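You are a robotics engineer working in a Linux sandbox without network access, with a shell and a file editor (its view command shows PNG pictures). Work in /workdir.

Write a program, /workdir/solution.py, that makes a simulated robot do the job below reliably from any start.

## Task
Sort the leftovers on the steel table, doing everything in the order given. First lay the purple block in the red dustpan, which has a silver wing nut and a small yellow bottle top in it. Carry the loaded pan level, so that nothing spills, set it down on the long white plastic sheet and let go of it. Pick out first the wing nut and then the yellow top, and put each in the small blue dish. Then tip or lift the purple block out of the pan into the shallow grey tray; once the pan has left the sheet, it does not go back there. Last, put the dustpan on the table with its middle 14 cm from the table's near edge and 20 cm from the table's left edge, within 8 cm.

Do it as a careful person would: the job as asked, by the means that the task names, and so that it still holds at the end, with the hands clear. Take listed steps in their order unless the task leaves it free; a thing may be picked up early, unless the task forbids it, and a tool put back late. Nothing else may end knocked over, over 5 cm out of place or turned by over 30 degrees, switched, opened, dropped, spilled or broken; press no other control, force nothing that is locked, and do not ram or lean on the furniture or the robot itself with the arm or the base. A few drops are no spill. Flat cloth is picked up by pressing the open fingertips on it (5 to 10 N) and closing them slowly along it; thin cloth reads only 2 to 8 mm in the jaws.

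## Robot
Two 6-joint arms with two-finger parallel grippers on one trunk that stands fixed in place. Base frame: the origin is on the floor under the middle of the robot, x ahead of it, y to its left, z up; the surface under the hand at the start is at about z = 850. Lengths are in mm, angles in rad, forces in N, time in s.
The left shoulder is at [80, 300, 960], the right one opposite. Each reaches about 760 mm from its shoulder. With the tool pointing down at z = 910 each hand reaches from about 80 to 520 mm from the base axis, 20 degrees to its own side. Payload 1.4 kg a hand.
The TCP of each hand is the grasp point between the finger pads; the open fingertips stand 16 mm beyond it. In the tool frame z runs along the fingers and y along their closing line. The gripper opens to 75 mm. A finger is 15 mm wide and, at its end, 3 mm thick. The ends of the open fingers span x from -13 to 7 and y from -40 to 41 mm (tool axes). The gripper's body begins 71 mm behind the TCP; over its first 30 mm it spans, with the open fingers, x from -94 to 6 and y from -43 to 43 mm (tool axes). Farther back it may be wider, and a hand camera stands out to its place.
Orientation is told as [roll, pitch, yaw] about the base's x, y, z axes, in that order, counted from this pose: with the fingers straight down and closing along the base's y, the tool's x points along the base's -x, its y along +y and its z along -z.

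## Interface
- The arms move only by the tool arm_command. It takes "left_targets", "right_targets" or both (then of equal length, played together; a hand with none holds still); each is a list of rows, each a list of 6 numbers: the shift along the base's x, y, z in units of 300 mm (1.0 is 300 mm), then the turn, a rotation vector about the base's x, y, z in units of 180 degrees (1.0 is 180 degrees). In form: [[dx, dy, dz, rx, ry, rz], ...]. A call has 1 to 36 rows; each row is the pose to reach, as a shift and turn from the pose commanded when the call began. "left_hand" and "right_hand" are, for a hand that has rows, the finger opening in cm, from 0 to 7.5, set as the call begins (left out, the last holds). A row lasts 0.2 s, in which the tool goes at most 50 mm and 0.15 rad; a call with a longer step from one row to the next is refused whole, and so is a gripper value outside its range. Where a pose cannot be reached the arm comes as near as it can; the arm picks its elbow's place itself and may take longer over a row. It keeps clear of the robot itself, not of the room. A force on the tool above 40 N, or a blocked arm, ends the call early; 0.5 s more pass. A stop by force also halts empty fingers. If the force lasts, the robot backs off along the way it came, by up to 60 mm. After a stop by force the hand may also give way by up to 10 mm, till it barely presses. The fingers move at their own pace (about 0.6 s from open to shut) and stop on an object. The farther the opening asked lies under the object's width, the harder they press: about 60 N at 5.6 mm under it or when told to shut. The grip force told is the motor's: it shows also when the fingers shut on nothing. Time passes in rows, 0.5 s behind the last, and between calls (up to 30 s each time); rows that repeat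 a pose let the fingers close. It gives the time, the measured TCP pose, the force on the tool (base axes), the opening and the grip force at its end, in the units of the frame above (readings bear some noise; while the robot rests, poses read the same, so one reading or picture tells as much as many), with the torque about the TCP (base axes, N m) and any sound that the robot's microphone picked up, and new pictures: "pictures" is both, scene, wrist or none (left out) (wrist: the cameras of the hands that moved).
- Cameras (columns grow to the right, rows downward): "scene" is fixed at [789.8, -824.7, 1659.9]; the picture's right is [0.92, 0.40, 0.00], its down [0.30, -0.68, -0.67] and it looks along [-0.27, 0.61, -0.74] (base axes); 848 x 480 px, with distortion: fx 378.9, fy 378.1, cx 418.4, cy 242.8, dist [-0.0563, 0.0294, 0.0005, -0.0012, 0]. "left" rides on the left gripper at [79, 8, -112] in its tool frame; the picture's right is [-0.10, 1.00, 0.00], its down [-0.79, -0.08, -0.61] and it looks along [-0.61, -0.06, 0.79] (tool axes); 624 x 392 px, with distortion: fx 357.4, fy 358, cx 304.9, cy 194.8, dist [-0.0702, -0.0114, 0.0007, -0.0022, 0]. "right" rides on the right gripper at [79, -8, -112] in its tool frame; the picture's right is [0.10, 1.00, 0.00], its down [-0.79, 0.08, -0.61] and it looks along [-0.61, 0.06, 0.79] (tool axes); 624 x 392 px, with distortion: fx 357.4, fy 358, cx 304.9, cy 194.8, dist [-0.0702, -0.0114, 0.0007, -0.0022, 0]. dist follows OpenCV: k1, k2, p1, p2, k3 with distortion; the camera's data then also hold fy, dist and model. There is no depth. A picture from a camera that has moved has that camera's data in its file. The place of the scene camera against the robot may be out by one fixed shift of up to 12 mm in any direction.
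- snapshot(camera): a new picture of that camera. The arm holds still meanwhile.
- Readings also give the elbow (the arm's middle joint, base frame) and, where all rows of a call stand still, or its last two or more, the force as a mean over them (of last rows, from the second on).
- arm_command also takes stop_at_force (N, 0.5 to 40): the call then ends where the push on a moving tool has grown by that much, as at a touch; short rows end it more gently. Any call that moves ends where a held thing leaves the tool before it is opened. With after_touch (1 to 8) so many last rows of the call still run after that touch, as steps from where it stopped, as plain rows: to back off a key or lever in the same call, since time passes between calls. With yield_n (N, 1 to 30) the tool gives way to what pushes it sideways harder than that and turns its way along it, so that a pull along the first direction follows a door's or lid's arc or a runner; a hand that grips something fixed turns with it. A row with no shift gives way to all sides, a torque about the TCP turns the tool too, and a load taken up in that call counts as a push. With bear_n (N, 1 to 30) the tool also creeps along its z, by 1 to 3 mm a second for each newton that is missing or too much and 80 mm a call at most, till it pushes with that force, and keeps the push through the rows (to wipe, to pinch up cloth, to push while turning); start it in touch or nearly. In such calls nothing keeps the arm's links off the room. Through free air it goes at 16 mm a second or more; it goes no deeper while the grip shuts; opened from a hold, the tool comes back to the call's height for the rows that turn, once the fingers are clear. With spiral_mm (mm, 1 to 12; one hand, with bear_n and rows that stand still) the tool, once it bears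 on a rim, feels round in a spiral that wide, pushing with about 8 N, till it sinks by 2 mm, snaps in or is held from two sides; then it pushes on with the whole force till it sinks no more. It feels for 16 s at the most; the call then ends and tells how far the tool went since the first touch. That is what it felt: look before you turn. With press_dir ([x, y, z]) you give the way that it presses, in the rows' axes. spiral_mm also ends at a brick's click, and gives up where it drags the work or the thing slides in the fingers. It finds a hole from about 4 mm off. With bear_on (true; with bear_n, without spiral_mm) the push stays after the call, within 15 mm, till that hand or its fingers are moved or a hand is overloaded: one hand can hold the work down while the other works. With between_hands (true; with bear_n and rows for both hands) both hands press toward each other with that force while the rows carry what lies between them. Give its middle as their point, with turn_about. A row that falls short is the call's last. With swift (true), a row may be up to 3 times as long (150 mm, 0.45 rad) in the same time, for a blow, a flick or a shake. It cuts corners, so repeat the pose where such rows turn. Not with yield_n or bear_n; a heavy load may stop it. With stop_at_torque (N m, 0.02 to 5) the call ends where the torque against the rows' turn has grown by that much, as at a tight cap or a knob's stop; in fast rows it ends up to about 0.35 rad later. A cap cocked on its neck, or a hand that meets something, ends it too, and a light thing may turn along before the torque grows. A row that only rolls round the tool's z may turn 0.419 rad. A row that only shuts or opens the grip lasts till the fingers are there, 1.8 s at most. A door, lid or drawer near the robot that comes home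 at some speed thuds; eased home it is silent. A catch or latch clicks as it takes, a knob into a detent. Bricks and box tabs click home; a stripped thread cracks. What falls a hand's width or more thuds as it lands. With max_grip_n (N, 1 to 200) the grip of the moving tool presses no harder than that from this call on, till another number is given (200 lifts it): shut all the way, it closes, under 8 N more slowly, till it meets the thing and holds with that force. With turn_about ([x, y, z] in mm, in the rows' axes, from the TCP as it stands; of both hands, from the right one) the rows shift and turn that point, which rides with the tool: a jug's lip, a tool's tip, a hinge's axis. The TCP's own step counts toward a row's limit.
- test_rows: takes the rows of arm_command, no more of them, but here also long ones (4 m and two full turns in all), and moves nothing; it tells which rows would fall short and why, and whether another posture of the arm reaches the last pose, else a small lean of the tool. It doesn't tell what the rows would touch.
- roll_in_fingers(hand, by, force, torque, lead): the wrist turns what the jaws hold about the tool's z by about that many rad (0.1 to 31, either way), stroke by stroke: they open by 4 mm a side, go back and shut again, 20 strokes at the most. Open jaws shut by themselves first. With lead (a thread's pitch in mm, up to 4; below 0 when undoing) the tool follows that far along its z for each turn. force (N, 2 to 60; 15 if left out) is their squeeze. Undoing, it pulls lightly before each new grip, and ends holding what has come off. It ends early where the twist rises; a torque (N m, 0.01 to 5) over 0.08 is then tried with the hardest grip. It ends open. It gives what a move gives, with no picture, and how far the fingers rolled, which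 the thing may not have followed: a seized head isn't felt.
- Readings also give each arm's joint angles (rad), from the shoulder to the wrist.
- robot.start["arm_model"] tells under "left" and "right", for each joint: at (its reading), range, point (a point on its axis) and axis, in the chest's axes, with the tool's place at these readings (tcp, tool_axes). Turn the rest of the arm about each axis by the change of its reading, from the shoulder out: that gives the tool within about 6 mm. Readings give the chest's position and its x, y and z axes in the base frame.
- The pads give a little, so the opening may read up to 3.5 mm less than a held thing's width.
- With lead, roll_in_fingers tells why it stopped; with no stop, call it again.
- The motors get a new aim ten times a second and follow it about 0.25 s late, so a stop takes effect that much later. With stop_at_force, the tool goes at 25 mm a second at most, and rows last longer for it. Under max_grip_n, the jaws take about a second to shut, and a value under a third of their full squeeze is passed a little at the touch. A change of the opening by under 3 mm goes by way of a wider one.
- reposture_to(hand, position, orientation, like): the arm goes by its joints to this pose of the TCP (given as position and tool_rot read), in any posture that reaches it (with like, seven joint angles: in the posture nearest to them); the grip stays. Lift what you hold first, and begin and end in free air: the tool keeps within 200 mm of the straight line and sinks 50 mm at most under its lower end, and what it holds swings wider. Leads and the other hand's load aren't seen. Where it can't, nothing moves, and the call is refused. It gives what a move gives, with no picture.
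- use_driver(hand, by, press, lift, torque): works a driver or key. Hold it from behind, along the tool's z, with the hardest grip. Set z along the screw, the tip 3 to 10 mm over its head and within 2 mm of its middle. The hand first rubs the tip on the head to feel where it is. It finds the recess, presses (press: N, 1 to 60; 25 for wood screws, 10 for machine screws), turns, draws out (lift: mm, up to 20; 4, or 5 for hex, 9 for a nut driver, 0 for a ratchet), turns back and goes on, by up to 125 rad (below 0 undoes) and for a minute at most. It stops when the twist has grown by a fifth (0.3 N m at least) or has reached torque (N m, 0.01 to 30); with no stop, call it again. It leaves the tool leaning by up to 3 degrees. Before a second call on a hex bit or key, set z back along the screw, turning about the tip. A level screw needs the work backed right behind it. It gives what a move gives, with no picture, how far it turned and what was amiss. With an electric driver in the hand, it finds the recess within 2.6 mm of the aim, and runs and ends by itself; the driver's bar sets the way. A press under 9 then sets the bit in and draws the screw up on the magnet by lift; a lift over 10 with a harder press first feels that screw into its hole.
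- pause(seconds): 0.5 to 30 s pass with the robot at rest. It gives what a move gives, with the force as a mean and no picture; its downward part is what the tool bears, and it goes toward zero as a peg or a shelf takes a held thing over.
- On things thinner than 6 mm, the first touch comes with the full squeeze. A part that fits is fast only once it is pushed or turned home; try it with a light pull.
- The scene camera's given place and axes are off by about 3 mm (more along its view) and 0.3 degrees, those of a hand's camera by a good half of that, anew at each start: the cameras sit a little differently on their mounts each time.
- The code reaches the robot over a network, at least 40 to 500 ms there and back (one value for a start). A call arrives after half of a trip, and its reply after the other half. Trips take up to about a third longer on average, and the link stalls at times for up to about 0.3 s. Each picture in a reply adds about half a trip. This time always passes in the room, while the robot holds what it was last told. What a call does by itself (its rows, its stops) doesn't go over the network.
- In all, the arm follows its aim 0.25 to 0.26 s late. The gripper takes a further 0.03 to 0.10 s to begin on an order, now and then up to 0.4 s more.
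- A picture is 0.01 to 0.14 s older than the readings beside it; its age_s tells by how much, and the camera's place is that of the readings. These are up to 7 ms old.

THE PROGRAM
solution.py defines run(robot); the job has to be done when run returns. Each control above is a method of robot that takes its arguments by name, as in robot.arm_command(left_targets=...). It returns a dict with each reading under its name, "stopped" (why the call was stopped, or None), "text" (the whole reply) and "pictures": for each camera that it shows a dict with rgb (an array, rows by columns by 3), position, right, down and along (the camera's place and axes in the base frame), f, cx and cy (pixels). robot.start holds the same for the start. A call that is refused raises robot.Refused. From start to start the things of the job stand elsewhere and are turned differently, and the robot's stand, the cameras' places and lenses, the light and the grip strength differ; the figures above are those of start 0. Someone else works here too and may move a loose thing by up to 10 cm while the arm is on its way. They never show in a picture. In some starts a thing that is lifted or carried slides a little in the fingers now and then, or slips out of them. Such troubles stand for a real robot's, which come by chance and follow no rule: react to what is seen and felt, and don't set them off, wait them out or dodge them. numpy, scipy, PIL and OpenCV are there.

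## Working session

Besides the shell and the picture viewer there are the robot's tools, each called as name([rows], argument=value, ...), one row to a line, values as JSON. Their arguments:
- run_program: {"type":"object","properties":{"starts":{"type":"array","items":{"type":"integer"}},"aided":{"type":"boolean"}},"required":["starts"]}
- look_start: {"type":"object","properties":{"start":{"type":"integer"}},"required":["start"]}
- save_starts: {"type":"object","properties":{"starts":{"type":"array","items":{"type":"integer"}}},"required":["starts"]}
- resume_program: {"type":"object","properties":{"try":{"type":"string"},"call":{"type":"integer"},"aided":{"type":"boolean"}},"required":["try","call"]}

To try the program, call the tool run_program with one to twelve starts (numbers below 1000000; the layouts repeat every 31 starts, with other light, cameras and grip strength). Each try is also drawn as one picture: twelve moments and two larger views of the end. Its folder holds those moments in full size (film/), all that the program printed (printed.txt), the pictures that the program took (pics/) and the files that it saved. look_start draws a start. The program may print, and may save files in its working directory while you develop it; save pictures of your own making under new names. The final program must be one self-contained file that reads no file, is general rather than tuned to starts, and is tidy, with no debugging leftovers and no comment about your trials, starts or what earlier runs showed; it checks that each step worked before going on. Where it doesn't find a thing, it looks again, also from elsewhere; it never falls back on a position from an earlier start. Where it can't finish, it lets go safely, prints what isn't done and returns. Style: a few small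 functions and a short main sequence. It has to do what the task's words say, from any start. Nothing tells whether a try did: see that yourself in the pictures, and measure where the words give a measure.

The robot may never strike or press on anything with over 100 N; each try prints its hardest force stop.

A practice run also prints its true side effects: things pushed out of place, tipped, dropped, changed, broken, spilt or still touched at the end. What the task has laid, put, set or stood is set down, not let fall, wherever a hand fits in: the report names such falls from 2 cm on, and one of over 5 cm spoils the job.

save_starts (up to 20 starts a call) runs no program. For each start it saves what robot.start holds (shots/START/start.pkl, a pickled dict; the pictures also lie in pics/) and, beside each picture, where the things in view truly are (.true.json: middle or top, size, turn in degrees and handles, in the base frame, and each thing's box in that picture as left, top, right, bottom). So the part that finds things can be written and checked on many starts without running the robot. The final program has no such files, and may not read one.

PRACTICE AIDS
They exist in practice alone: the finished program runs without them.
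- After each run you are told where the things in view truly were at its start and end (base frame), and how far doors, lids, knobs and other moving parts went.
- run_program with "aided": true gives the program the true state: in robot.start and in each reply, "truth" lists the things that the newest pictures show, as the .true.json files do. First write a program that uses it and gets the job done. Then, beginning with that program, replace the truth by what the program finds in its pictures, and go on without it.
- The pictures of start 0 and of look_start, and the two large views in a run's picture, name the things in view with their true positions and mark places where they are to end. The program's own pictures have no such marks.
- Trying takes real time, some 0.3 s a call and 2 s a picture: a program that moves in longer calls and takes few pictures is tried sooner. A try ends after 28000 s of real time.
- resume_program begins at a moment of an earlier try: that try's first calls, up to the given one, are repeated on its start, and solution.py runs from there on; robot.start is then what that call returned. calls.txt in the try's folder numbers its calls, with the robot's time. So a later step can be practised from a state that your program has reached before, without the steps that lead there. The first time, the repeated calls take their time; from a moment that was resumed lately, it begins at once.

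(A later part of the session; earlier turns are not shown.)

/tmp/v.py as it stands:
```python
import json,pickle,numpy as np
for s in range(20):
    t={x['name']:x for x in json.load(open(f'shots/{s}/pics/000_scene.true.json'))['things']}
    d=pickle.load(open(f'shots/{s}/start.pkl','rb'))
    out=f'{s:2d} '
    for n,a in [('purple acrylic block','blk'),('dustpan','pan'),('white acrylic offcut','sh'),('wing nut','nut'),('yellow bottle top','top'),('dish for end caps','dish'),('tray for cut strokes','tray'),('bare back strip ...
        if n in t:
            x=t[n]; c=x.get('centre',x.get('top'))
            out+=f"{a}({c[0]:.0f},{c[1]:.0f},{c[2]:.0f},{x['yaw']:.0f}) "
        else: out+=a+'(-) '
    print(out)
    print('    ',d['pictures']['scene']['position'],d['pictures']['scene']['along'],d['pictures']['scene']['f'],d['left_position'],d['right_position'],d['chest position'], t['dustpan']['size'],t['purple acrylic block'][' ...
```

```bash
cd /workdir; sed -i 's/range(20)/range(20,40)/' /tmp/v.py; python3 /tmp/v.py | cut -c1-200 | sed 's/\[343.*//'
cat > lib.py <<'E'
import numpy as np, cv2, pickle, json
def project(cam,P):
    P=np.asarray(P,float)-np.asarray(cam['position'])
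    z=P@np.asarray(cam['along']); x=P@np.asarray(cam['right'])/z; y=P@np.asarray(cam['down'])/z
    k1,k2,p1,p2,k3=cam['dist']; r=x*x+y*y
    s=1+k1*r+k2*r*r+k3*r**3
    u=x*s+2*p1*x*y+p2*(r+2*x*x); v=y*s+p1*(r+2*y*y)+2*p2*x*y
    out=np.stack([cam['f']*u+cam['cx'],cam['fy']*v+cam['cy']],-1)
    out[(z<=0)|(r>2.2)]=-1e4
    return out
def ortho(cam,x0,x1,y0,y1,z,res=1.0):
    X,Y=np.meshgrid(np.arange(x1,x0,-res),np.arange(y1,y0,-res),indexing='ij')
    uv=project(cam,np.stack([X,Y,np.full_like(X,z)],-1)).astype(np.float32)
    return cv2.remap(cam['rgb'],uv[...,0],uv[...,1],cv2.INTER_CUBIC)
def load(s):
    d=pickle.load(open(f'/workdir/shots/{s}/start.pkl','rb'))
    t={x['name']:x for x in json.load(open(f'/workdir/shots/{s}/pics/000_scene.true.json'))['things']}
    return d,t
def loadpic(p):
    c=json.load(open(p[:-4]+'.json')); c={k:(np.array(v) if isinstance(v,list) else v) for k,v in c.items()}
    c['rgb']=cv2.imread(p)[...,::-1].copy(); return c
def save(p,im): cv2.imwrite(p,im[...,::-1] if im.ndim==3 else im)
def tile(ims,n):
    h=max(i.shape[0] for i in ims); w=max(i.shape[1] for i in ims)
    R=(len(ims)+n-1)//n; o=np.zeros((R*h,n*w,3),np.uint8)
    for k,i in enumerate(ims):
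        if i.ndim==2: i=np.repeat(i[...,None],3,2)
        o[k//n*h:k//n*h+i.shape[0],k%n*w:k%n*w+i.shape[1]]=i
    return o
E
python3 -c "
from lib import *
ims=[]
for s in range(31):
    d,t=load(s); im=ortho(d['pictures']['scene'],280,900,-720,560,852,3.0).copy()
    cv2.putText(im,str(s),(5,20),0,0.7,(255,255,0),2); ims.append(im)
save('/tmp/m.png',tile(ims,4))"
```

```text
20 blk(472,356,856,-76) pan(598,150,882,180) sh(550,-85,851,90) nut(560,90,863,90) top(560,210,859,90) dish(396,-284,854,-50) tray(570,-380,853,-180) strip(495,-500,850,90) 
     [1075.9  400.5 1788.7] [-0.5385 -0.354  -0.7647] 616.6 [305.3, 556.9, 892.2] [397.6, -300.2, 885.3] [-0.0, -0.0, 959.9] 
21 blk(469,351,856,-3) pan(598,150,882,180) sh(550,-85,851,90) nut(560,90,863,90) top(560,210,859,90) dish(390,-278,854,67) tray(570,-380,853,-180) strip(495,-500,850,90) 
     [ 886.3  743.9 1630.3] [-0.4216 -0.6234 -0.6585] 616.6 [308.9, 560.1, 889.4] [397.6, -300.2, 885.2] [-0.2, -0.2, 959.9] 
22 blk(447,301,856,-111) pan(598,100,882,180) sh(550,-135,851,90) nut(560,40,863,90) top(560,160,859,90) dish(410,-428,854,-81) tray(570,-430,853,-180) strip(495,-550,850,90) 
     [1333.6 -154.5 1594.7] [-0.8039  0.0272 -0.5942] 616.6 [334.3, 528.7, 887.6] [396.4, -303.5, 884.0] [0.0, 0.1, 959.9] 
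23 blk(585,337,856,179) pan(648,150,882,180) sh(600,-85,851,90) nut(610,90,863,90) top(610,210,859,90) dish(437,-425,854,-80) tray(620,-380,853,-180) strip(545,-500,850,90) 
     [1263.6 -366.1 2152.8] [-0.5137  0.2238 -0.8282] 616.6 [315.9, 548.0, 886.8] [396.2, -302.8, 884.1] [0.1, -0.1, 959.9] 
24 blk(471,355,856,27) pan(598,150,882,180) sh(550,-85,851,90) nut(560,90,863,90) top(560,210,859,90) dish(398,-415,854,167) tray(570,-380,853,-180) strip(495,-500,850,90) 
     [1130.7   82.1 1820.9] [-0.5897 -0.1097 -0.8002] 616.6 [313.8, 550.2, 887.3] [396.8, -302.6, 884.4] [-0.2, 0.0, 960.0] 
25 blk(477,308,856,-15) pan(648,100,882,180) sh(600,-135,851,90) nut(610,40,863,90) top(610,160,859,90) dish(454,-328,854,-80) tray(620,-430,853,-180) strip(545,-550,850,90) 
     [1340.2 -309.1 1598.3] [-0.7786  0.1655 -0.6053] 616.6 [328.5, 535.1, 886.8] [397.9, -300.8, 885.1] [-0.2, 0.1, 960.1] 
26 blk(534,322,856,16) pan(648,150,882,180) sh(600,-85,851,90) nut(610,90,863,90) top(610,210,859,90) dish(448,-326,854,154) tray(620,-380,853,-180) strip(545,-500,850,90) 
     [ 594.9 -844.  1588.5] [-0.0254  0.7424 -0.6694] 422.4 [311.6, 551.8, 888.3] [397.2, -297.9, 885.7] [0.0, -0.1, 959.9] 
27 blk(444,334,856,-170) pan(598,150,882,180) sh(550,-85,851,90) nut(560,90,863,90) top(560,210,859,90) dish(398,-286,854,-73) tray(570,-380,853,-180) strip(495,-500,850,90) 
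     [ 779.2  567.8 1655.4] [-0.3742 -0.5155 -0.7709] 616.6 [397.9, 300.8, 886.4] [397.9, -297.1, 885.4] [-0.1, 0.0, 960.0] 
28 blk(566,351,856,-38) pan(598,150,882,180) sh(550,-85,851,90) nut(560,90,863,90) top(560,210,859,90) dish(392,-273,854,115) tray(570,-380,853,-180) strip(495,-500,850,90) 
     [1310.4  121.1 1662. ] [-0.7514 -0.1508 -0.6424] 616.6 [305.7, 556.7, 893.4] [397.8, -300.7, 885.4] [-0.1, 0.0, 960.0] 
29 blk(489,328,856,159) pan(648,150,882,180) sh(600,-85,851,90) nut(610,90,863,90) top(610,210,859,90) dish(435,-258,854,-90) tray(545,-449,853,-91) strip(545,-500,850,90) 
     [1165.5  495.  1698.9] [-0.5871 -0.4386 -0.6804] 616.6 [311.0, 553.0, 889.3] [396.0, -298.2, 885.9] [-0.0, -0.0, 960.2] 
30 blk(569,342,856,104) pan(648,150,882,180) sh(600,-85,851,90) nut(610,90,863,90) top(610,210,859,90) dish(448,-309,854,-48) tray(620,-380,853,-180) strip(545,-500,850,90) 
     [1174.  -718.9 2023.3] [-0.4304  0.4664 -0.7728] 581.4 [309.9, 553.4, 889.5] [398.8, -299.9, 885.6] [-0.1, -0.0, 960.1] 
31 blk(622,302,856,-179) pan(598,100,882,180) sh(550,-135,851,90) nut(560,40,863,90) top(560,160,859,90) dish(395,-304,854,95) tray(515,-532,853,-87) strip(495,-550,850,90) 
     [ 810.4 -746.2 1726.1] [-0.2838  0.5393 -0.7929] 371.3 [397.0, 298.8, 887.0] [398.4, -297.8, 886.1] [-0.1, -0.0, 960.1] 
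32 blk(408,333,856,-179) pan(598,150,882,180) sh(550,-85,851,90) nut(560,90,863,90) top(560,210,859,90) dish(398,-414,854,-47) tray(570,-380,853,-180) strip(495,-500,850,90) 
     [ 714.4 -825.6 1541.6] [-0.2145  0.7287 -0.6503] 408.5 [397.9, 297.2, 885.8] [394.4, -299.0, 884.9] [0.1, -0.1, 960.2] 
33 blk(505,325,856,-177) pan(598,150,882,180) sh(550,-85,851,90) nut(560,90,863,90) top(560,210,859,90) dish(398,-269,854,-57) tray(570,-380,853,-180) strip(495,-500,850,90) 
     [1305.3  372.  1555. ] [-0.7444 -0.3814 -0.5481] 616.6 [307.9, 556.5, 888.5] [399.6, -300.6, 885.6] [-0.2, 0.1, 959.9] 
34 blk(579,336,856,58) pan(598,150,882,180) sh(550,-85,851,90) nut(560,90,863,90) top(560,210,859,90) dish(385,-274,854,-89) tray(570,-380,853,-180) strip(495,-500,850,90) 
     [ 877.2  821.6 1561.4] [-0.3837 -0.6917 -0.6119] 616.6 [307.4, 556.0, 888.1] [398.3, -300.4, 885.5] [-0.0, 0.0, 960.1] 
35 blk(552,334,856,-98) pan(598,150,882,180) sh(550,-85,851,90) nut(560,90,863,90) top(560,210,859,90) dish(405,-248,854,-177) tray(570,-380,853,-180) strip(495,-500,850,90) 
     [ 994.2  583.  1728. ] [-0.4787 -0.4756 -0.738 ] 616.6 [306.0, 556.9, 889.6] [398.4, -301.0, 885.6] [0.1, -0.0, 960.0] 
36 blk(531,384,856,-8) pan(648,200,882,180) sh(600,-35,851,90) nut(610,140,863,90) top(610,260,859,90) dish(443,-348,854,176) tray(620,-330,853,-180) strip(545,-450,850,90) 
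     [1448.    55.1 1536.2] [-0.8473 -0.0512 -0.5287] 616.6 [291.5, 569.0, 889.9] [398.7, -298.9, 886.4] [-0.1, 0.2, 959.9] 
37 blk(487,294,856,86) pan(648,100,882,180) sh(600,-135,851,90) nut(610,40,863,90) top(610,160,859,90) dish(441,-383,854,48) tray(620,-430,853,-180) strip(545,-550,850,90) 
     [1102.5 -459.  1768.9] [-0.535   0.3208 -0.7816] 467.4 [331.6, 531.5, 893.5] [396.2, -302.0, 883.8] [-0.2, 0.0, 960.1] 
38 blk(539,346,856,-152) pan(598,150,882,180) sh(550,-85,851,90) nut(560,90,863,90) top(560,210,859,90) dish(407,-389,854,114) tray(570,-380,853,-180) strip(495,-500,850,90) 
     [1301.9  -29.8 1662.7] [-0.7627 -0.0224 -0.6464] 616.6 [313.2, 550.3, 888.5] [397.7, -297.3, 885.6] [-0.0, -0.2, 960.0] 
39 blk(550,348,856,25) pan(598,150,882,180) sh(550,-85,851,90) nut(560,90,863,90) top(560,210,859,90) dish(401,-406,854,173) tray(570,-380,853,-180) strip(495,-500,850,90) 
     [ 905.6 -464.  1823.8] [-0.3819  0.3706 -0.8466] 413.2 [313.8, 549.7, 887.8] [398.8, -303.3, 884.8] [-0.1, 0.0, 959.9] 
```

View /tmp/m.png

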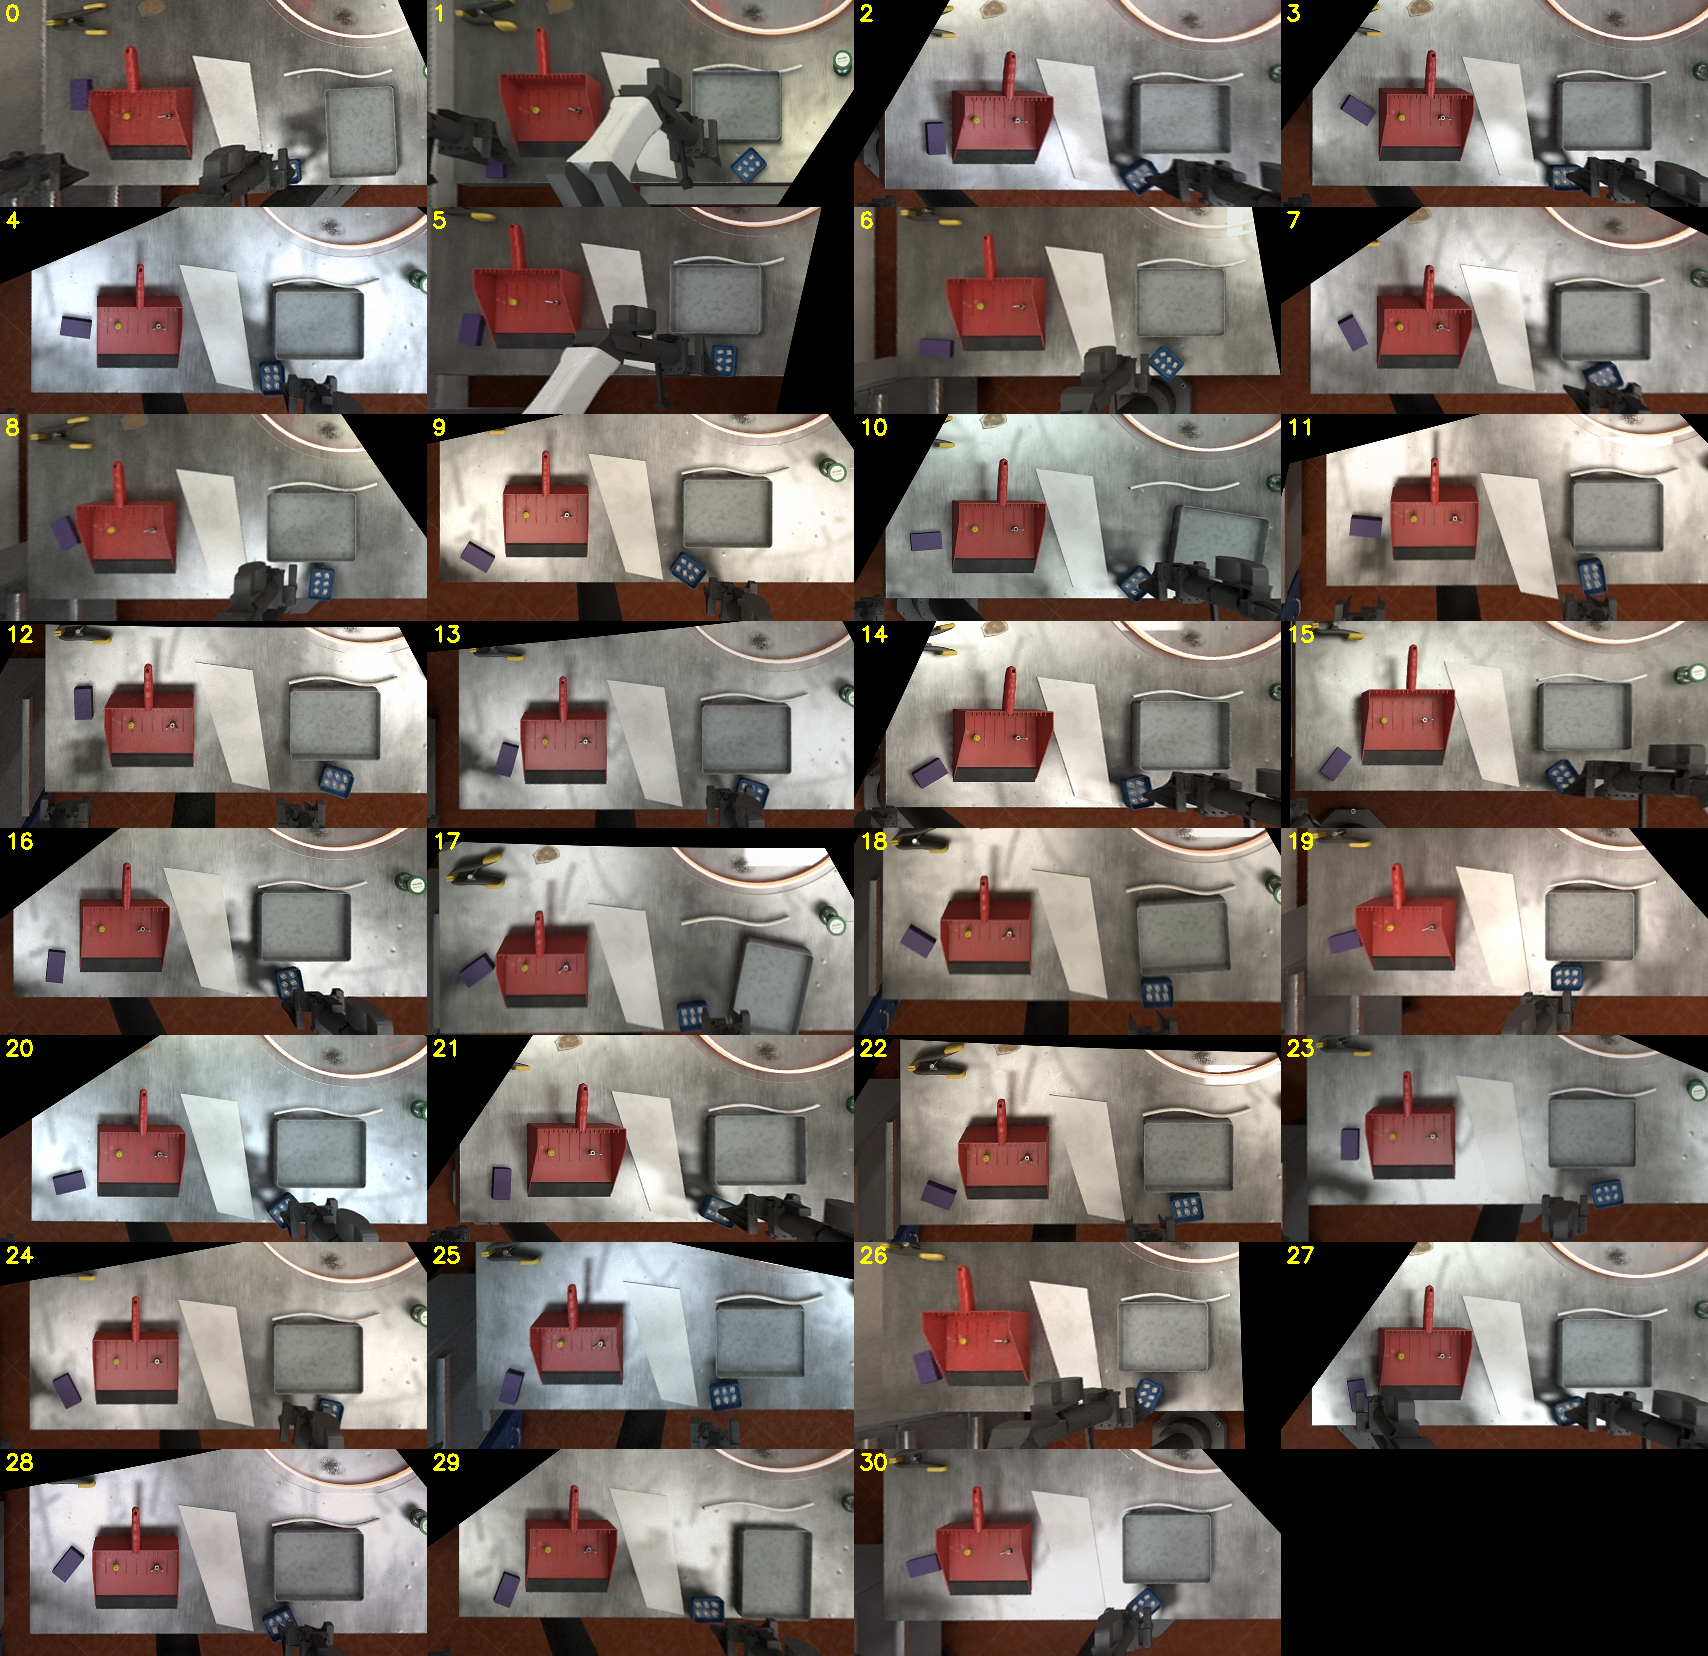

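View /workdir/runs/003_start4/pics/000_scene.png

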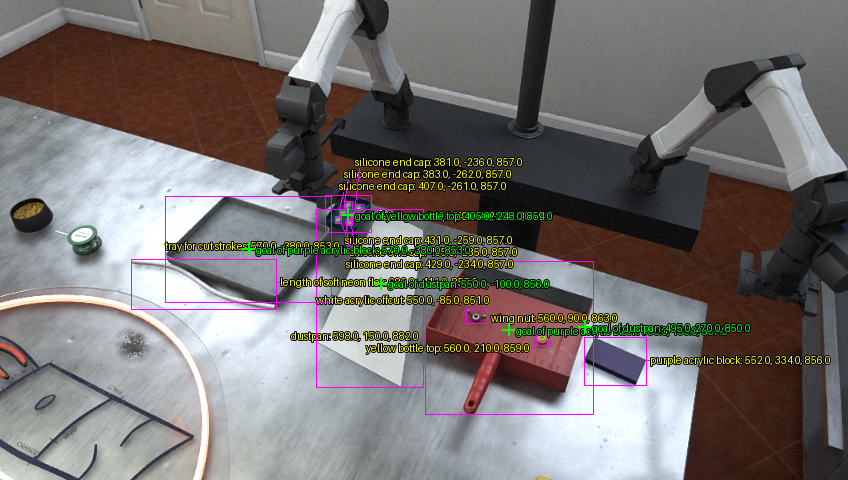

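```bash
cd /workdir; cat >> lib.py <<'E'
from scipy.optimize import least_squares
from scipy.spatial.transform import Rotation as Rot
def corners(t):
    c=np.array(t['centre']); s=np.array(t['size'])/2
    R=Rot.from_euler('z',t['yaw'],degrees=True).as_matrix()
    return c+np.array([[a,b,d] for a in(-1,1) for b in(-1,1) for d in(-1,1)])*s@R.T
def moved(cam,p,piv):
    R=Rot.from_rotvec(p[3:6]).as_matrix(); c=dict(cam)
    c['position']=piv+R@(np.array(cam['position'])-piv)+p[:3]
    for k in('right','down','along'): c[k]=R@np.array(cam[k])
    return c
def fitcam(cam,things,piv):
    T=[t for t in things if 'box' in t and 'centre' in t and 'size' in t and t['size'][0]<100 and t.get('tilt',0)<3]
    def res(p):
        c=moved(cam,p,piv); r=[]
        for t in T:
            uv=project(c,corners(t)); r+=list(np.r_[uv.min(0),uv.max(0)]-t['box'])
        return np.r_[r,p[:3]/20,p[3:]/0.1]
    r0=res(np.zeros(6))
    s=least_squares(res,np.zeros(6),x_scale=[1,1,1,.01,.01,.01],loss='soft_l1')
    return s.x,len(T),np.sqrt(np.mean(r0**2)),np.sqrt(np.mean(s.fun**2))
E
python3 -c "
from lib import *
np.set_printoptions(precision=1,suppress=True)
for s in range(40):
    d,t=load(s)
    th=json.load(open(f'shots/{s}/pics/000_right.true.json'))['things']
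    p,n,a,b=fitcam(d['pictures']['right'],th,np.array(d['right_position']))
    th=json.load(open(f'shots/{s}/pics/000_scene.true.json'))['things']
    q,m,c,e=fitcam(d['pictures']['scene'],th,np.array([550,0,850]))
    print(s,n,p[:3],np.degrees(p[3:]),round(a,1),round(b,1),'  scene',m,q[:3],np.degrees(q[3:]),round(c,1),round(e,1))
"
```

```text
0 6 [-0.1  1.   0.5] [-0.2  3.9  1.7] 2.8 0.9   scene 3 [ 2.6 -8.8 -2.8] [ 1.1  2.  -0.1] 1.4 0.7
1 6 [-4.7  0.6  4.6] [ 0.3 -2.8  2.5] 5.6 0.9   scene 9 [-1.1 -5.1 -3.8] [ 0.1 -0.7 -0.1] 2.7 1.2
2 6 [-1.1  2.3  6.1] [-4.3  6.1 -0.4] 5.0 3.1   scene 8 [ 12.   -0.5 -11.1] [0.6 0.4 0.1] 5.6 1.1
3 6 [-2.   1.5  2.6] [-3.1  2.5 -2.9] 2.8 1.0   scene 7 [9.5 6.  1.7] [ 0.9  0.2 -0.1] 3.1 1.5
4 6 [-0.5 -3.3  5. ] [-3.1  1.2 -1.7] 8.3 4.1   scene 9 [10.2  0.1  1.1] [ 0.4 -0.4 -0.2] 2.7 0.8
5 4 [-2.1 -1.9  5.1] [2.2 1.6 2.6] 2.7 2.1   scene 9 [  1.9  -8.1 -11.4] [-0.8  0.1  0.3] 4.1 0.7
6 5 [-5.   2.1 15. ] [2.8 1.4 0.1] 7.9 5.8   scene 9 [ 5.1 -8.6 -0. ] [-0.9  1.3  0.3] 2.1 0.7
7 6 [0.6 0.8 3.3] [-1.3 -0.9  1. ] 7.6 1.1   scene 8 [ 9.2 -1.5 -2.6] [ 0.8  1.3 -0.4] 3.1 1.2
8 6 [ 1.5 -1.8 -1.4] [-1.   4.9 -2.4] 9.0 1.1   scene 9 [-0.4  1.  -9. ] [-0.2  1.1  0.2] 1.4 0.8
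9 3 [-1.7 -0.3 10.6] [-5.7 -2.7 -3.3] 9.2 0.7   scene 9 [ 1.5 -3.9 -5.4] [ 0.3 -0.4 -0.2] 2.0 0.8
10 6 [1.8 0.4 2.1] [-2.1  3.   1. ] 2.9 2.8   scene 7 [ 2.1  3.5 -5. ] [ 0.5  0.6 -0. ] 2.5 1.4
11 5 [-3.9  3.   6.5] [-2.2  1.7 -3.2] 8.9 6.9   scene 9 [  0.8  -2.8 -11. ] [ 0.3  1.1 -0.2] 3.3 0.9
12 5 [-5.7  3.2  7.9] [ 0.8  1.9 -1.4] 7.7 0.7   scene 9 [ -0.7  -1.5 -13.2] [-0.1 -0.6  0.1] 3.7 0.6
13 6 [-1.7  1.4  2.9] [ 2.  -1.6 -0.6] 3.9 0.8   scene 6 [ 9.1  2.9 -5.7] [ 0.8 -0.5 -0.6] 4.1 0.7
14 6 [-2.9 -1.1  5.9] [-2.2  1.9 -1.4] 5.7 5.1   scene 9 [ 6.3  4.9 -8.5] [0.6 1.2 0. ] 3.9 1.3
15 6 [-3.3  0.4  1.9] [-1.6 -1.  -3.3] 3.8 2.6   scene 9 [ 9.   3.3 -1.2] [0.7 0.8 0.1] 3.2 0.7
16 6 [-3.6  0.5  4.7] [-1.2  2.7  1.9] 4.0 1.0   scene 8 [ 2.  -3.  -8.1] [ 0.3 -0.5 -0.2] 2.6 1.3
17 6 [-4.1 -0.2  6.5] [-1.6 -0.8  0.3] 4.9 0.8   scene 9 [ 4.6  0.1 -7.5] [-0.2  0.2  0.1] 3.3 1.5
18 5 [-1.6  1.6  1.7] [ 1.4 -0.7  1.1] 6.0 6.1   scene 9 [ -1.5  -1.2 -12.6] [ 0.1 -1.1  0.2] 3.7 0.7
19 6 [-3.4 -1.4  0.5] [ 1.6 -3.2  1.1] 2.8 0.8   scene 9 [-1.3 -6.  -7.4] [-0.1  2.6  0.4] 2.5 1.0
20 6 [-1.2 -2.4  2.6] [ 0.2 -0.7  5.3] 4.3 1.4   scene 6 [ 8.8  0.8 -3.4] [ 0.1 -0.9  0.3] 3.8 1.4
21 6 [-2.8 -0.4  3.9] [-1.7 -2.4  1. ] 2.4 1.5   scene 8 [  3.9   4.7 -14.1] [ 0.7  0.2 -0.3] 5.4 1.4
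22 7 [-4.2  2.6  1.1] [ 0.2 -2.5  3.6] 12.6 5.0   scene 9 [ 8.1  2.1 -8.3] [ 0.   0.2 -0.1] 4.0 0.7
23 6 [-7.1  1.5  9.1] [ 1.2 -2.4  0.3] 4.8 1.0   scene 9 [  0.6  -8.7 -11.4] [-0.2 -0.8 -0.2] 3.0 0.8
24 6 [ 5.5 -1.9  1.6] [ 0.3  0.6 -6.5] 11.4 1.2   scene 4 [ 6.9 -2.3 -4.8] [ 0.4 -2.  -0.4] 3.2 0.8
25 7 [-6.7  1.8  5.8] [-1.8  0.8  1.5] 7.9 5.9   scene 9 [ 1.8  4.7 -1.9] [ 0.2  0.1 -0.1] 2.1 0.8
26 6 [-3.4  3.5  8. ] [-0.8  0.3 -0.9] 4.0 1.8   scene 9 [ 5.2 -1.5 -4.3] [-0.2  0.6  0.1] 1.9 0.7
27 6 [1.2 0.3 0.9] [ 2.5 -1.4  1.4] 3.9 1.1   scene 7 [-1.7  1.8 -8.1] [ 1.1  2.1 -0.4] 2.9 1.7
28 6 [1.3 0.7 0.6] [ 0.9 -0.7 -3.5] 5.9 1.2   scene 7 [-1.5 -2.7 -6.2] [ 0.4  0.1 -0.4] 1.6 0.8
29 5 [-5.8  1.   5.8] [-3.5 -4.8  0.5] 5.3 4.1   scene 9 [ 0.1  3.7 -7.2] [ 0.4 -0.5 -0.1] 3.0 1.1
30 6 [-1.8  0.4  3.1] [-0.7  2.6  1.5] 2.8 1.0   scene 8 [ 9.2  2.3 -6.3] [-0.2  2.8  0.3] 2.8 0.9
31 6 [-0.9  3.   1.5] [0.1 2.9 1.9] 4.7 0.8   scene 3 [ 2.1 -6.3  2.9] [0.4 1.2 0.4] 1.1 1.0
32 6 [-1.1  0.8  2.7] [ 0.6 -3.   2.1] 7.8 1.0   scene 9 [ -1.   -0.8 -13.3] [0.4 2.2 0.1] 2.5 0.7
33 6 [0.9 3.1 0.9] [-4.1  5.7 -0.4] 4.6 2.7   scene 9 [  9.4   0.6 -12.5] [ 0.4 -0.7 -0.2] 5.8 1.1
34 6 [-1.6  0.7  4.8] [-2.4  3.  -2.9] 2.4 0.9   scene 7 [ 7.9 13.4 -5.3] [ 1.4  1.2 -0.2] 5.0 1.4
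35 6 [-1.9  0.8  5.5] [-2.9  1.4 -1.6] 3.5 3.1   scene 9 [ 4.9  3.6 -5.9] [ 1.2  0.1 -0.4] 3.7 1.2
36 4 [-0.5 -2.2  2. ] [2.3 1.6 3.3] 3.0 2.2   scene 9 [ -0.8   2.5 -10.7] [ 0.1 -0.7 -0.1] 3.5 0.8
37 5 [-5.   2.6 11.7] [ 2.2 -0.3 -0.1] 7.8 5.3   scene 9 [-1.3 -1.4 -5.9] [0.3 0.1 0.2] 1.6 0.8
38 6 [0.9 0.4 3. ] [-1.1 -1.   0.8] 7.2 1.0   scene 8 [  5.2  -2.2 -16.4] [-0.1 -0.8  0.2] 5.7 0.7
39 6 [ 1.2 -0.5 -6.1] [-1.3  4.6 -2.6] 9.8 1.1   scene 9 [  7.3  -3.5 -15.9] [-0.1  0.7  0.3] 3.9 0.9
```

```bash
cd /workdir; cat > kin.py <<'E'
import numpy as np
from scipy.optimize import least_squares
from scipy.spatial.transform import Rotation as Rot
DOWN=np.diag([-1.,1.,-1.])
def pose_rot(yaw=0,lean=0,roll=0):
    return Rot.from_euler('xyz',[roll,-lean,yaw],degrees=True).as_matrix()@DOWN
def fk(m,q,chest=(0,0,960)):
    p=np.array(m['tcp'],float); R=np.array(m['tool_axes']).T
    for i in (6,5,4,3,1,0):
        a=np.array(m['axis'][i]); T=Rot.from_rotvec(a/np.linalg.norm(a)*(q[i]-m['at'][i])).as_matrix()
        p=m['point'][i]+T@(p-m['point'][i]); R=T@R
    return p+chest,R
def ik(m,p,R):
    idx=[0,1,3,4,5,6]; rg=np.array(m['range'])[idx]
    def res(x):
        q=np.zeros(7); q[idx]=x; a,B=fk(m,q)
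        return np.r_[a-p,200*Rot.from_matrix(B@R.T).as_rotvec()]
    s=least_squares(res,[0,.8,1.2,1.1,1.57,0],bounds=(rg[:,0],rg[:,1]))
    return s.x,np.linalg.norm(s.fun)
E
python3 -c "
from lib import *; from kin import *
np.set_printoptions(precision=2,suppress=True)
d,t=load(4); m=d['arm_model']['left']
for z in (866,900,950,1000,1050):
  for yaw,lean in [(0,-20),(0,0),(0,15),(0,25),(0,35),(0,45),(45,0),(90,0),(115,0),(45,25),(30,45)]:
    lo,hi=300,900
    while hi-lo>3:
        x=(lo+hi)/2; q,e=ik(m,np.array([x,300,z]),pose_rot(yaw,lean))
        if e<1: lo=x; qq=q
        else: hi=x
    print((yaw,lean),round(lo),end='; ')
  print(z,qq)
"
cat > base.py <<'E'
import pickle
class Arm:
    def __init__(s,robot,side):
        s.r=robot; s.side=side; s.last=robot.start
    @property
    def p(s): return np.array(s.last[s.side+'_position'])
    @property
    def R(s): return Rot.from_euler('xyz',s.last[s.side+'_tool_rot']).as_matrix()@DOWN
    def get(s,k): return s.last[s.side+'_'+k]
    def move(s,p,R=None,step=40,hold=1,grip=None,**kw):
        d=np.array(p)-s.p; w=np.zeros(3) if R is None else Rot.from_matrix(R@s.R.T).as_rotvec()
        n=int(max(1,np.ceil(np.linalg.norm(d)/step),np.ceil(np.linalg.norm(w)/.13))); n=min(n,36-hold)
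        rows=[list(np.r_[d/300,w/np.pi]*min(1,(i+1)/n)) for i in range(n+hold)]
        if grip is not None: kw[s.side+'_hand']=grip/10
        s.last=s.r.arm_command(**{s.side+'_targets':rows},**kw)
        print(s.side,'aim',np.round(p,1),'err',np.round(s.p-p,1),'rot',None if R is None else np.round(np.degrees(Rot.from_matrix(s.R@R.T).as_rotvec()),1),'F',s.get('wrist_force'),'T',s.get('torque'),'gap',s.get('finger_gap'),s.last['stopped'])
        return s.last
E
cat kin.py base.py > solution.py; cat >> solution.py <<'E'
def run(robot):
    L,R=Arm(robot,'left'),Arm(robot,'right'); log=[]
    L.move([280,450,1000],pose_rot()); R.move([280,-450,1000],pose_rot())
    log.append(robot.snapshot(camera='scene')); print(log[-1].keys(), log[-1]['text'])
    for p,o in [((380,300,1000),(0,0)),((380,150,1020),(0,-10)),((430,150,960),(0,0)),((460,300,930),(0,0)),((500,330,930),(-90,0)),((500,330,930),(80,0)),((520,200,960),(-60,15)),((600,270,960),(0,35)),((540,30,960),(0,40)),((400,50,980),(-20,0)),((560,272,940),(0,25))]:
        L.move(p,pose_rot(*o)); log.append(L.move(p,pose_rot(*o),pictures='wrist'))
    print(L.last['text'])
    L.move([280,450,1000],pose_rot())
    for p,o in [((380,-300,1000),(0,0)),((380,-100,1020),(0,-10)),((405,-248,920),(0,0)),((405,-248,920),(60,0)),((440,-380,960),(0,0)),((560,-380,920),(0,25)),((540,-150,920),(20,25)),((540,-40,920),(30,30)),((450,-50,960),(70,10))]:
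        R.move(p,pose_rot(*o)); log.append(R.move(p,pose_rot(*o),pictures='wrist'))
    pickle.dump(log,open('log.pkl','wb'))
E
```

```text
(0, -20) 422; (0, 0) 530; (0, 15) 595; (0, 25) 638; (0, 35) 682; (0, 45) 724; (45, 0) 541; (90, 0) 572; (115, 0) 591; (45, 25) 619; (30, 45) 705; 866 [0.08 1.35 0.24 0.85 1.98 0.45]
(0, -20) 394; (0, 0) 513; (0, 15) 584; (0, 25) 628; (0, 35) 673; (0, 45) 715; (45, 0) 525; (90, 0) 555; (115, 0) 574; (45, 25) 607; (30, 45) 696; 900 [0.08 1.28 0.24 0.92 1.98 0.45]
(0, -20) 326; (0, 0) 478; (0, 15) 560; (0, 25) 607; (0, 35) 654; (0, 45) 698; (45, 0) 490; (90, 0) 520; (115, 0) 539; (45, 25) 586; (30, 45) 677; 950 [0.08 1.14 0.32 0.99 1.98 0.45]
(0, -20) 300; (0, 0) 417; (0, 15) 527; (0, 25) 579; (0, 35) 628; (0, 45) 675; (45, 0) 429; (90, 0) 459; (115, 0) 478; (45, 25) 555; (30, 45) 654; 1000 [0.08 1.07 0.24 1.14 1.99 0.46]
(0, -20) 300; (0, 0) 300; (0, 15) 473; (0, 25) 541; (0, 35) 593; (0, 45) 647; (45, 0) 300; (90, 0) 300; (115, 0) 300; (45, 25) 509; (30, 45) 623; 1050 [0.09 0.96 0.24 1.25 1.99 0.46]
```

run_program(starts=[4], aided=true)

```text
start 4: the program ran to its end; ended at 82 s after 44 calls; force stops 0; side effects: none; picture: runs/004_start4/film.png
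truly, at the start (base frame, mm): purple acrylic block middle [552.0, 334.0, 856.0], turned -98.0 degrees; dustpan middle [598.0, 150.0, 882.0], turned 180.0 degrees; white acrylic offcut middle [550.0, -85.0, 851.0], turned 90.0 degrees; wing nut middle [560.0, 90.0, 863.0], turned 90.0 degrees; dish for end caps top [405.0, -248.0, 854.0], turned -177.0 degrees; yellow bottle top middle [560.0, 210.0, 859.0], turned 90.0 degrees; tray for cut strokes top [570.0, -380.0, 853.0], turned -180.0 degrees; bare back strip of the steel table top [495.0, -500.0, 850.0], turned 90.0 degrees; silicone end cap middle [407.0, -261.0, 857.0], turned -160.0 degrees; silicone end cap middle [383.0, -262.0, 857.0], turned -99.0 degrees; silicone end cap middle [431.0, -259.0, 857.0], turned -72.0 degrees; silicone end cap middle [405.0, -235.0, 857.0], turned -134.0 degrees; silicone end cap middle [381.0, -236.0, 857.0], turned -32.0 degrees; silicone end cap middle [429.0, -234.0, 857.0], turned -161.0 degrees; length of soft neon flex middle [686.0, -411.0, 855.0]
truly, at the end (base frame, mm): purple acrylic block middle [552.0, 334.0, 856.0], turned -98.0 degrees; dustpan middle [598.0, 150.0, 882.0], turned 180.0 degrees; white acrylic offcut middle [550.0, -85.0, 851.0], turned 90.0 degrees; wing nut middle [560.0, 90.0, 863.0], turned 90.0 degrees; dish for end caps top [405.0, -248.0, 854.0], turned -177.0 degrees; yellow bottle top middle [560.0, 210.0, 859.0], turned 90.0 degrees; tray for cut strokes top [570.0, -380.0, 853.0], turned -180.0 degrees; bare back strip of the steel table top [495.0, -500.0, 850.0], turned 90.0 degrees; silicone end cap middle [429.0, -234.0, 857.0], turned -161.0 degrees; silicone end cap middle [405.0, -235.0, 857.0], turned -134.0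 degrees; silicone end cap middle [381.0, -236.0, 857.0], turned -32.0 degrees; silicone end cap middle [431.0, -259.0, 857.0], turned -72.0 degrees; silicone end cap middle [407.0, -261.0, 857.0], turned -160.0 degrees; silicone end cap middle [383.0, -262.0, 857.0], turned -99.0 degrees; length of soft neon flex middle [686.0, -411.0, 855.0]
 the tool's z of: [2.094, -2.094]
chest position: [-0.1, 0.1, 960.1]
chest axes: [[1.0, 0.0, 0.0], [0.0, 1.0, 0.0], [0.0, 0.0, 1.0]]
left aim [ 280  450 1000] err [ 3.4 -0.6 -7.4] rot [-0.5  0.9  0.3] F [0.6, 1.6, -0.3] T [-0.03, -0.05, -0.02] gap 75.0 None
right aim [ 380 -300 1000] err [0.2 0.3 4.3] rot [ 0.2 -1.1  0.5] F [-4.3, 0.8, -2.0] T [0.02, -0.03, 0.0] gap 75.0 None
right aim [ 380 -300 1000] err [-1.  -1.3  1.5] rot [-0.1  0.1  0. ] F [0.3, 0.6, 0.0] T [0.03, 0.06, 0.04] gap 75.0 None
right aim [ 380 -100 1020] err [  -1.3 -158.3  -16.9] rot [-0.3 -8.1  0.1] F [-4.8, -1.0, -3.4] T [0.0, 0.01, 0.03] gap 75.0 None
right aim [ 380 -100 1020] err [  -1.6 -149.2  -17.1] rot [-0.3 -8.1 -0.1] F [-5.3, -1.0, -3.2] T [0.05, -0.04, 0.04] gap 75.0 None
right aim [ 405 -248  920] err [-3.5  0.   5. ] rot [-0.1  0.1 -0.3] F [0.3, 1.6, 1.6] T [0.05, 0.04, 0.01] gap 75.0 None
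right aim [ 405 -248  920] err [-1.6 -0.1 -2.4] rot [-0.1  0.7  0.1] F [-1.3, 1.0, -0.4] T [-0.05, 0.05, -0.05] gap 75.0 None
right aim [ 405 -248  920] err [ 4.2 -1.2 -5. ] rot [-0.   0.8 -0.3] F [2.0, -0.2, -0.3] T [-0.01, -0.01, 0.04] gap 75.0 None
right aim [ 405 -248  920] err [ 0.1 -0.4  0.3] rot [ 0.  0. -0.] F [4.9, -0.2, 0.5] T [0.04, 0.01, 0.0] gap 75.0 None
right aim [ 440 -380  960] err [-0.8  1.7  3. ] rot [-0.5 -0.8  0.9] F [-5.6, 1.3, -1.5] T [-0.04, -0.02, 0.02] gap 75.0 None
right aim [ 440 -380  960] err [-0.2 -0.6 -0.2] rot [-0.2 -0.3 -0.1] F [-9.5, 1.4, -4.6] T [-0.01, -0.01, 0.08] gap 75.0 None
right aim [ 560 -380  920] err [ 1.6 -2.6  5.4] rot [ 0.   0.2 -0.4] F [5.9, -2.9, 1.7] T [-0.04, 0.05, 0.01] gap 75.0 None
right aim [ 560 -380  920] err [-2.  -0.9 -8.1] rot [ 0.4  1.1 -0.2] F [3.1, 0.2, 0.1] T [-0.04, 0.08, -0.03] gap 75.0 None
right aim [ 540 -150  920] err [1.4 3.9 3.8] rot [ 0.7 -1.   0.4] F [-10.7, -3.5, -2.8] T [0.06, -0.08, -0.01] gap 75.0 None
right aim [ 540 -150  920] err [-0.6  1.9  1. ] rot [-0.1 -0.4  0.2] F [-5.7, -2.5, -0.9] T [0.05, -0.02, 0.01] gap 75.0 None
right aim [540 -40 920] err [-1.4 -1.6 -0.6] rot [-0.   0.3 -0.1] F [-11.1, -5.9, -2.2] T [0.02, -0.06, -0.02] gap 75.0 None
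right aim [540 -40 920] err [1.2 0.7 1.5] rot [ 0.   0.1 -0. ] F [-2.4, -0.2, -0.5] T [-0.03, 0.02, -0.03] gap 75.0 None
right aim [450 -50 960] err [ 1.2 -3.4 -2.1] rot [-0.2 -0.3 -0.5] F [-5.4, -3.9, -2.1] T [0.0, -0.03, -0.03] gap 75.0 None
right aim [450 -50 960] err [-0.6 -0.7  0.5] rot [-0.2 -0.3  0.1] F [-6.4, -3.0, -3.0] T [0.01, -0.06, -0.01] gap 75.0 None
```

```bash
cd /workdir; ls runs/004_start4 runs/004_start4/pics | head -30; head -50 runs/004_start4/printed.txt | cut -c1-220; python3 -c "
from lib import *
import glob
fs=sorted(glob.glob('runs/004_start4/pics/*left.png')); print(fs)
save('/tmp/m.png',tile([loadpic(f)['rgb'] for f in fs[-12:]],3))
fs=sorted(glob.glob('runs/004_start4/pics/*right.png')); print(fs)
save('/tmp/n.png',tile([loadpic(f)['rgb'] for f in fs[-9:]],3))
log=pickle.load(open('runs/004_start4/log.pkl','rb')); print(log[13]['text']); print(log[13].keys())
"
```

```text
runs/004_start4:
calls.txt
film
film.png
log.pkl
pics
printed.txt
solution.py

runs/004_start4/pics:
000_left.json
000_left.png
000_right.json
000_right.png
000_scene.json
000_scene.png
003_scene.json
003_scene.png
005_left.json
005_left.png
007_left.json
007_left.png
010_left.json
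010_left.png
013_left.json
013_left.png
016_left.json
016_left.png
018_left.json
018_left.png
left aim [ 280  450 1000] err [-0.4 -1.3 -2.9] rot [-0.3  0.8 -0.1] F [-0.7, 0.1, -1.5] T [-0.01, -0.01, 0.0] gap 75.0 None
right aim [ 280 -450 1000] err [ 1.1  2.9 -4. ] rot [ 0.2  0.6 -0.3] F [-0.2, 0.4, -1.9] T [-0.05, -0.01, -0.04] gap 75.0 None
dict_keys(['stopped', 'text', 'taken', 'truth', 'pictures']) taken
left aim [ 380  300 1000] err [0.3 1.1 1.7] rot [ 0.1 -1.3 -0.2] F [-4.8, -0.4, -2.5] T [-0.05, -0.04, -0.04] gap 75.0 None
left aim [ 380  300 1000] err [0.4 0.5 0.3] rot [0.2 0.2 0.2] F [-3.9, 0.7, -2.7] T [-0.04, -0.04, -0.03] gap 75.0 None
left aim [ 380  150 1020] err [-1.000e-01  1.143e+02 -1.680e+01] rot [ 0.2 -7.8 -0. ] F [-3.3, -0.8, -2.5] T [0.02, -0.04, -0.05] gap 75.0 None
left aim [ 380  150 1020] err [ -0.9 105.4 -17. ] rot [ 0.2 -7.9  0.1] F [-2.0, 0.9, -0.2] T [0.04, -0.02, -0.03] gap 75.0 None
left aim [430 150 960] err [0.5 2.3 2.9] rot [-0.3  0.4  0. ] F [-5.8, 2.3, -3.2] T [-0.01, -0.02, -0.03] gap 75.0 None
left aim [430 150 960] err [ 0.5 -1.2  0.3] rot [-0.1  0.2  0. ] F [2.0, 0.2, 1.2] T [-0.01, 0.05, -0.03] gap 75.0 None
left aim [460 300 930] err [-1.2 -0.4 -0.6] rot [0.1 0.1 0.3] F [-1.8, -0.5, 0.0] T [0.03, 0.01, 0.01] gap 75.0 None
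left aim [460 300 930] err [-1.  -1.2 -0.1] rot [0.1 0.  0.1] F [-4.6, 0.3, -1.0] T [0.02, -0.04, 0.06] gap 75.0 None
left aim [500 330 930] err [ 2.8 -2.7 -6.4] rot [ 0.1  0.5 -0.2] F [5.9, 0.6, 0.6] T [0.06, 0.02, 0.02] gap 75.0 None
left aim [500 330 930] err [ 0.1 -1.2 -0.6] rot [ 0.1  0.1 -0.2] F [4.2, -1.4, -0.3] T [0.0, -0.03, 0.01] gap 75.0 None
left aim [500 330 930] err [5.7 0.9 6.5] rot [   3.2   -1.7 -104.1] F [-2.9, -0.1, -0.4] T [0.03, -0.21, -0.01] gap 75.0 None
left aim [500 330 930] err [7.7 0.1 2.8] rot [  3.1  -2.7 -85.4] F [-13.2, -1.7, -5.7] T [-0.02, -0.38, 0.0] gap 75.0 None
left aim [520 200 960] err [-14.1   3.6  -7.5] rot [2.7 2.8 0.7] F [-1.1, 1.0, -1.5] T [0.01, -0.02, 0.02] gap 75.0 None
left aim [520 200 960] err [-1.3 -3.3  6.3] rot [-0.2 -0.8 -0.1] F [-7.4, 1.0, -3.0] T [0.01, 0.0, 0.04] gap 75.0 None
left aim [600 270 960] err [ 1.7 -1.6 -2.8] rot [ 0.1  0.6 -1. ] F [5.0, -0.9, 1.6] T [0.0, 0.04, -0.04] gap 75.0 None
left aim [600 270 960] err [ 0.2  0.3 -5.3] rot [-0.1  0.5  0. ] F [6.7, -1.2, 0.6] T [0.0, 0.07, -0.07] gap 75.0 None
left aim [540  30 960] err [-3.1  0.2  9.6] rot [-0.5 -1.3  0.1] F [-5.4, 3.3, -2.0] T [-0.03, -0.04, -0.06] gap 75.0 None
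left aim [540  30 960] err [ 0.2 -0.5  1.9] rot [ 0.  -0.4  0.2] F [-9.8, 6.7, -3.9] T [-0.02, -0.09, -0.06] gap 75.0 None
left aim [400  50 980] err [45.1 -6.2 -5.5] rot [ -2.5 -11.8   5. ] F [-11.9, 8.1, -6.2] T [-0.18, -0.32, 0.03] gap 75.0 None
left aim [400  50 980] err [ 36.8  -2.6 -15.1] rot [-1.2 -9.3  4.6] F [10.1, -5.8, 3.2] T [-0.03, -0.11, 0.02] gap 75.0 None
left aim [560 272 940] err [-6.6  1.2 11.7] rot [ 0.2  0.4 -0.3] F [5.0, 1.6, 1.5] T [0.04, 0.06, -0.06] gap 75.0 None
left aim [560 272 940] err [0.3 2.1 1.3] rot [ 0.1 -0.3 -0.2] F [-3.6, 0.0, 0.4] T [0.01, -0.02, 0.02] gap 75.0 None
t: 46.6
left_position: [560.3, 274.1, 941.3]
left_tool_rot: [0.002, -0.442, -0.004]
left_wrist_force: [-3.6, 0.0, 0.4]
left_torque: [0.01, -0.02, 0.02]
left_finger_gap: 75.0
left_grasp_force: 0.1
left_joint angles: [0.056, 0.682, 0.0, 1.079, 0.939, 1.593, 0.047]
left_elbow: [245.8, 290.1, 1164.9]
right_position: [281.7, -447.8, 997.7]
right_tool_rot: [0.002, 0.003, -0.005]
right_wrist_force: [0.9, -0.7, -1.1]
right_torque: [-0.01, -0.04, -0.03]
right_finger_gap: 75.0
right_grasp_force: 0.1
right_joint angles: [-0.508, 0.127, 0.0, 1.62, 1.4, 1.573, -0.503]
right_elbow: [107.1, -326.0, 1222.1]
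left joints allow a turn about the tool's z of: [2.094, -2.094]
chest position: [-0.1, 0.1, 960.1]
chest axes: [[1.0, 0.0, 0.0], [0.0, 1.0, 0.0], [0.0, 0.0, 1.0]]
left aim [ 280  450 1000] err [ 3.4 -0.6 -7.4] rot [-0.5  0.9  0.3] F [0.6, 1.6, -0.3] T [-0.03, -0.05, -0.02] gap 75.0 None
right aim [ 380 -300 1000] err [0.2 0.3 4.3] rot [ 0.2 -1.1  0.5] F [-4.3, 0.8, -2.0] T [0.02, -0.03, 0.0] gap 75.0 None
right aim [ 380 -300 1000] err [-1.  -1.3  1.5] rot [-0.1  0.1  0. ] F [0.3, 0.6, 0.0] T [0.03, 0.06, 0.04] gap 75.0 None
right aim [ 380 -100 1020] err [  -1.3 -158.3  -16.9] rot [-0.3 -8.1  0.1] F [-4.8, -1.0, -3.4] T [0.0, 0.01, 0.03] gap 75.0 None
right aim [ 380 -100 1020] err [  -1.6 -149.2  -17.1] rot [-0.3 -8.1 -0.1] F [-5.3, -1.0, -3.2] T [0.05, -0.04, 0.04] gap 75.0 None
['runs/004_start4/pics/000_left.png', 'runs/004_start4/pics/005_left.png', 'runs/004_start4/pics/007_left.png', 'runs/004_start4/pics/010_left.png', 'runs/004_start4/pics/013_left.png', 'runs/004_start4/pics/016_left.png', 'runs/004_start4/pics/018_left.png', 'runs/004_start4/pics/021_left.png', 'runs/004_start4/pics/024_left.png', 'runs/004_start4/pics/026_left.png', 'runs/004_start4/pics/029_left.png', 'runs/004_start4/pics/032_left.png']
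['runs/004_start4/pics/000_right.png', 'runs/004_start4/pics/036_right.png', 'runs/004_start4/pics/038_right.png', 'runs/004_start4/pics/041_right.png', 'runs/004_start4/pics/043_right.png', 'runs/004_start4/pics/046_right.png', 'runs/004_start4/pics/049_right.png', 'runs/004_start4/pics/051_right.png', 'runs/004_start4/pics/054_right.png', 'runs/004_start4/pics/056_right.png']
t: 55.8
left_position: [283.4, 449.4, 992.7]
left_tool_rot: [-0.009, 0.014, 0.005]
left_wrist_force: [0.3, -0.8, 0.5]
left_torque: [-0.04, -0.06, -0.01]
left_finger_gap: 75.0
left_grasp_force: 0.1
left_joint angles: [-0.511, 0.147, 0.0, 1.62, 1.393, 1.569, -0.506]
left_elbow: [110.9, 328.9, 1220.9]
right_position: [378.4, -249.2, 1002.9]
right_tool_rot: [-0.005, 0.033, -0.002]
right_wrist_force: [-5.3, -1.0, -3.2]
right_torque: [0.05, -0.04, 0.04]
right_finger_gap: 75.0
right_grasp_force: 0.1
right_joint angles: [0.14, 0.408, 0.0, 1.244, 1.52, 1.573, 0.141]
right_elbow: [184.2, -282.9, 1202.0]
right hand out of reach, approached as far as the arm can: row 1 (row 1: joint 4 at its end (1 is at the shoulder); short by 30.0 mm and 0.035 rad)
right joints allow a turn about the tool's z of: [1.92, -2.269]
chest position: [-0.1, 0.1, 960.1]
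chest axes: [[1.0, 0.0, 0.0], [0.0, 1.0, 0.0], [0.0, 0.0, 1.0]]
dict_keys(['stopped', 'text', 't', 'left_position', 'left_tool_rot', 'left_wrist_force', 'left_torque', 'left_finger_gap', 'left_grasp_force', 'left_joint angles', 'left_elbow', 'right_position', 'right_tool_rot', 'right_wrist_force', 'right_torque', 'right_finger_gap', 'right_grasp_force', 'right_joint angles', 'right_elbow', 'right hand out of reach, approached as far as the arm can', "right joints allow a turn about the tool's z of", 'chest position', 'chest axes', 'truth', 'pictures'])
```

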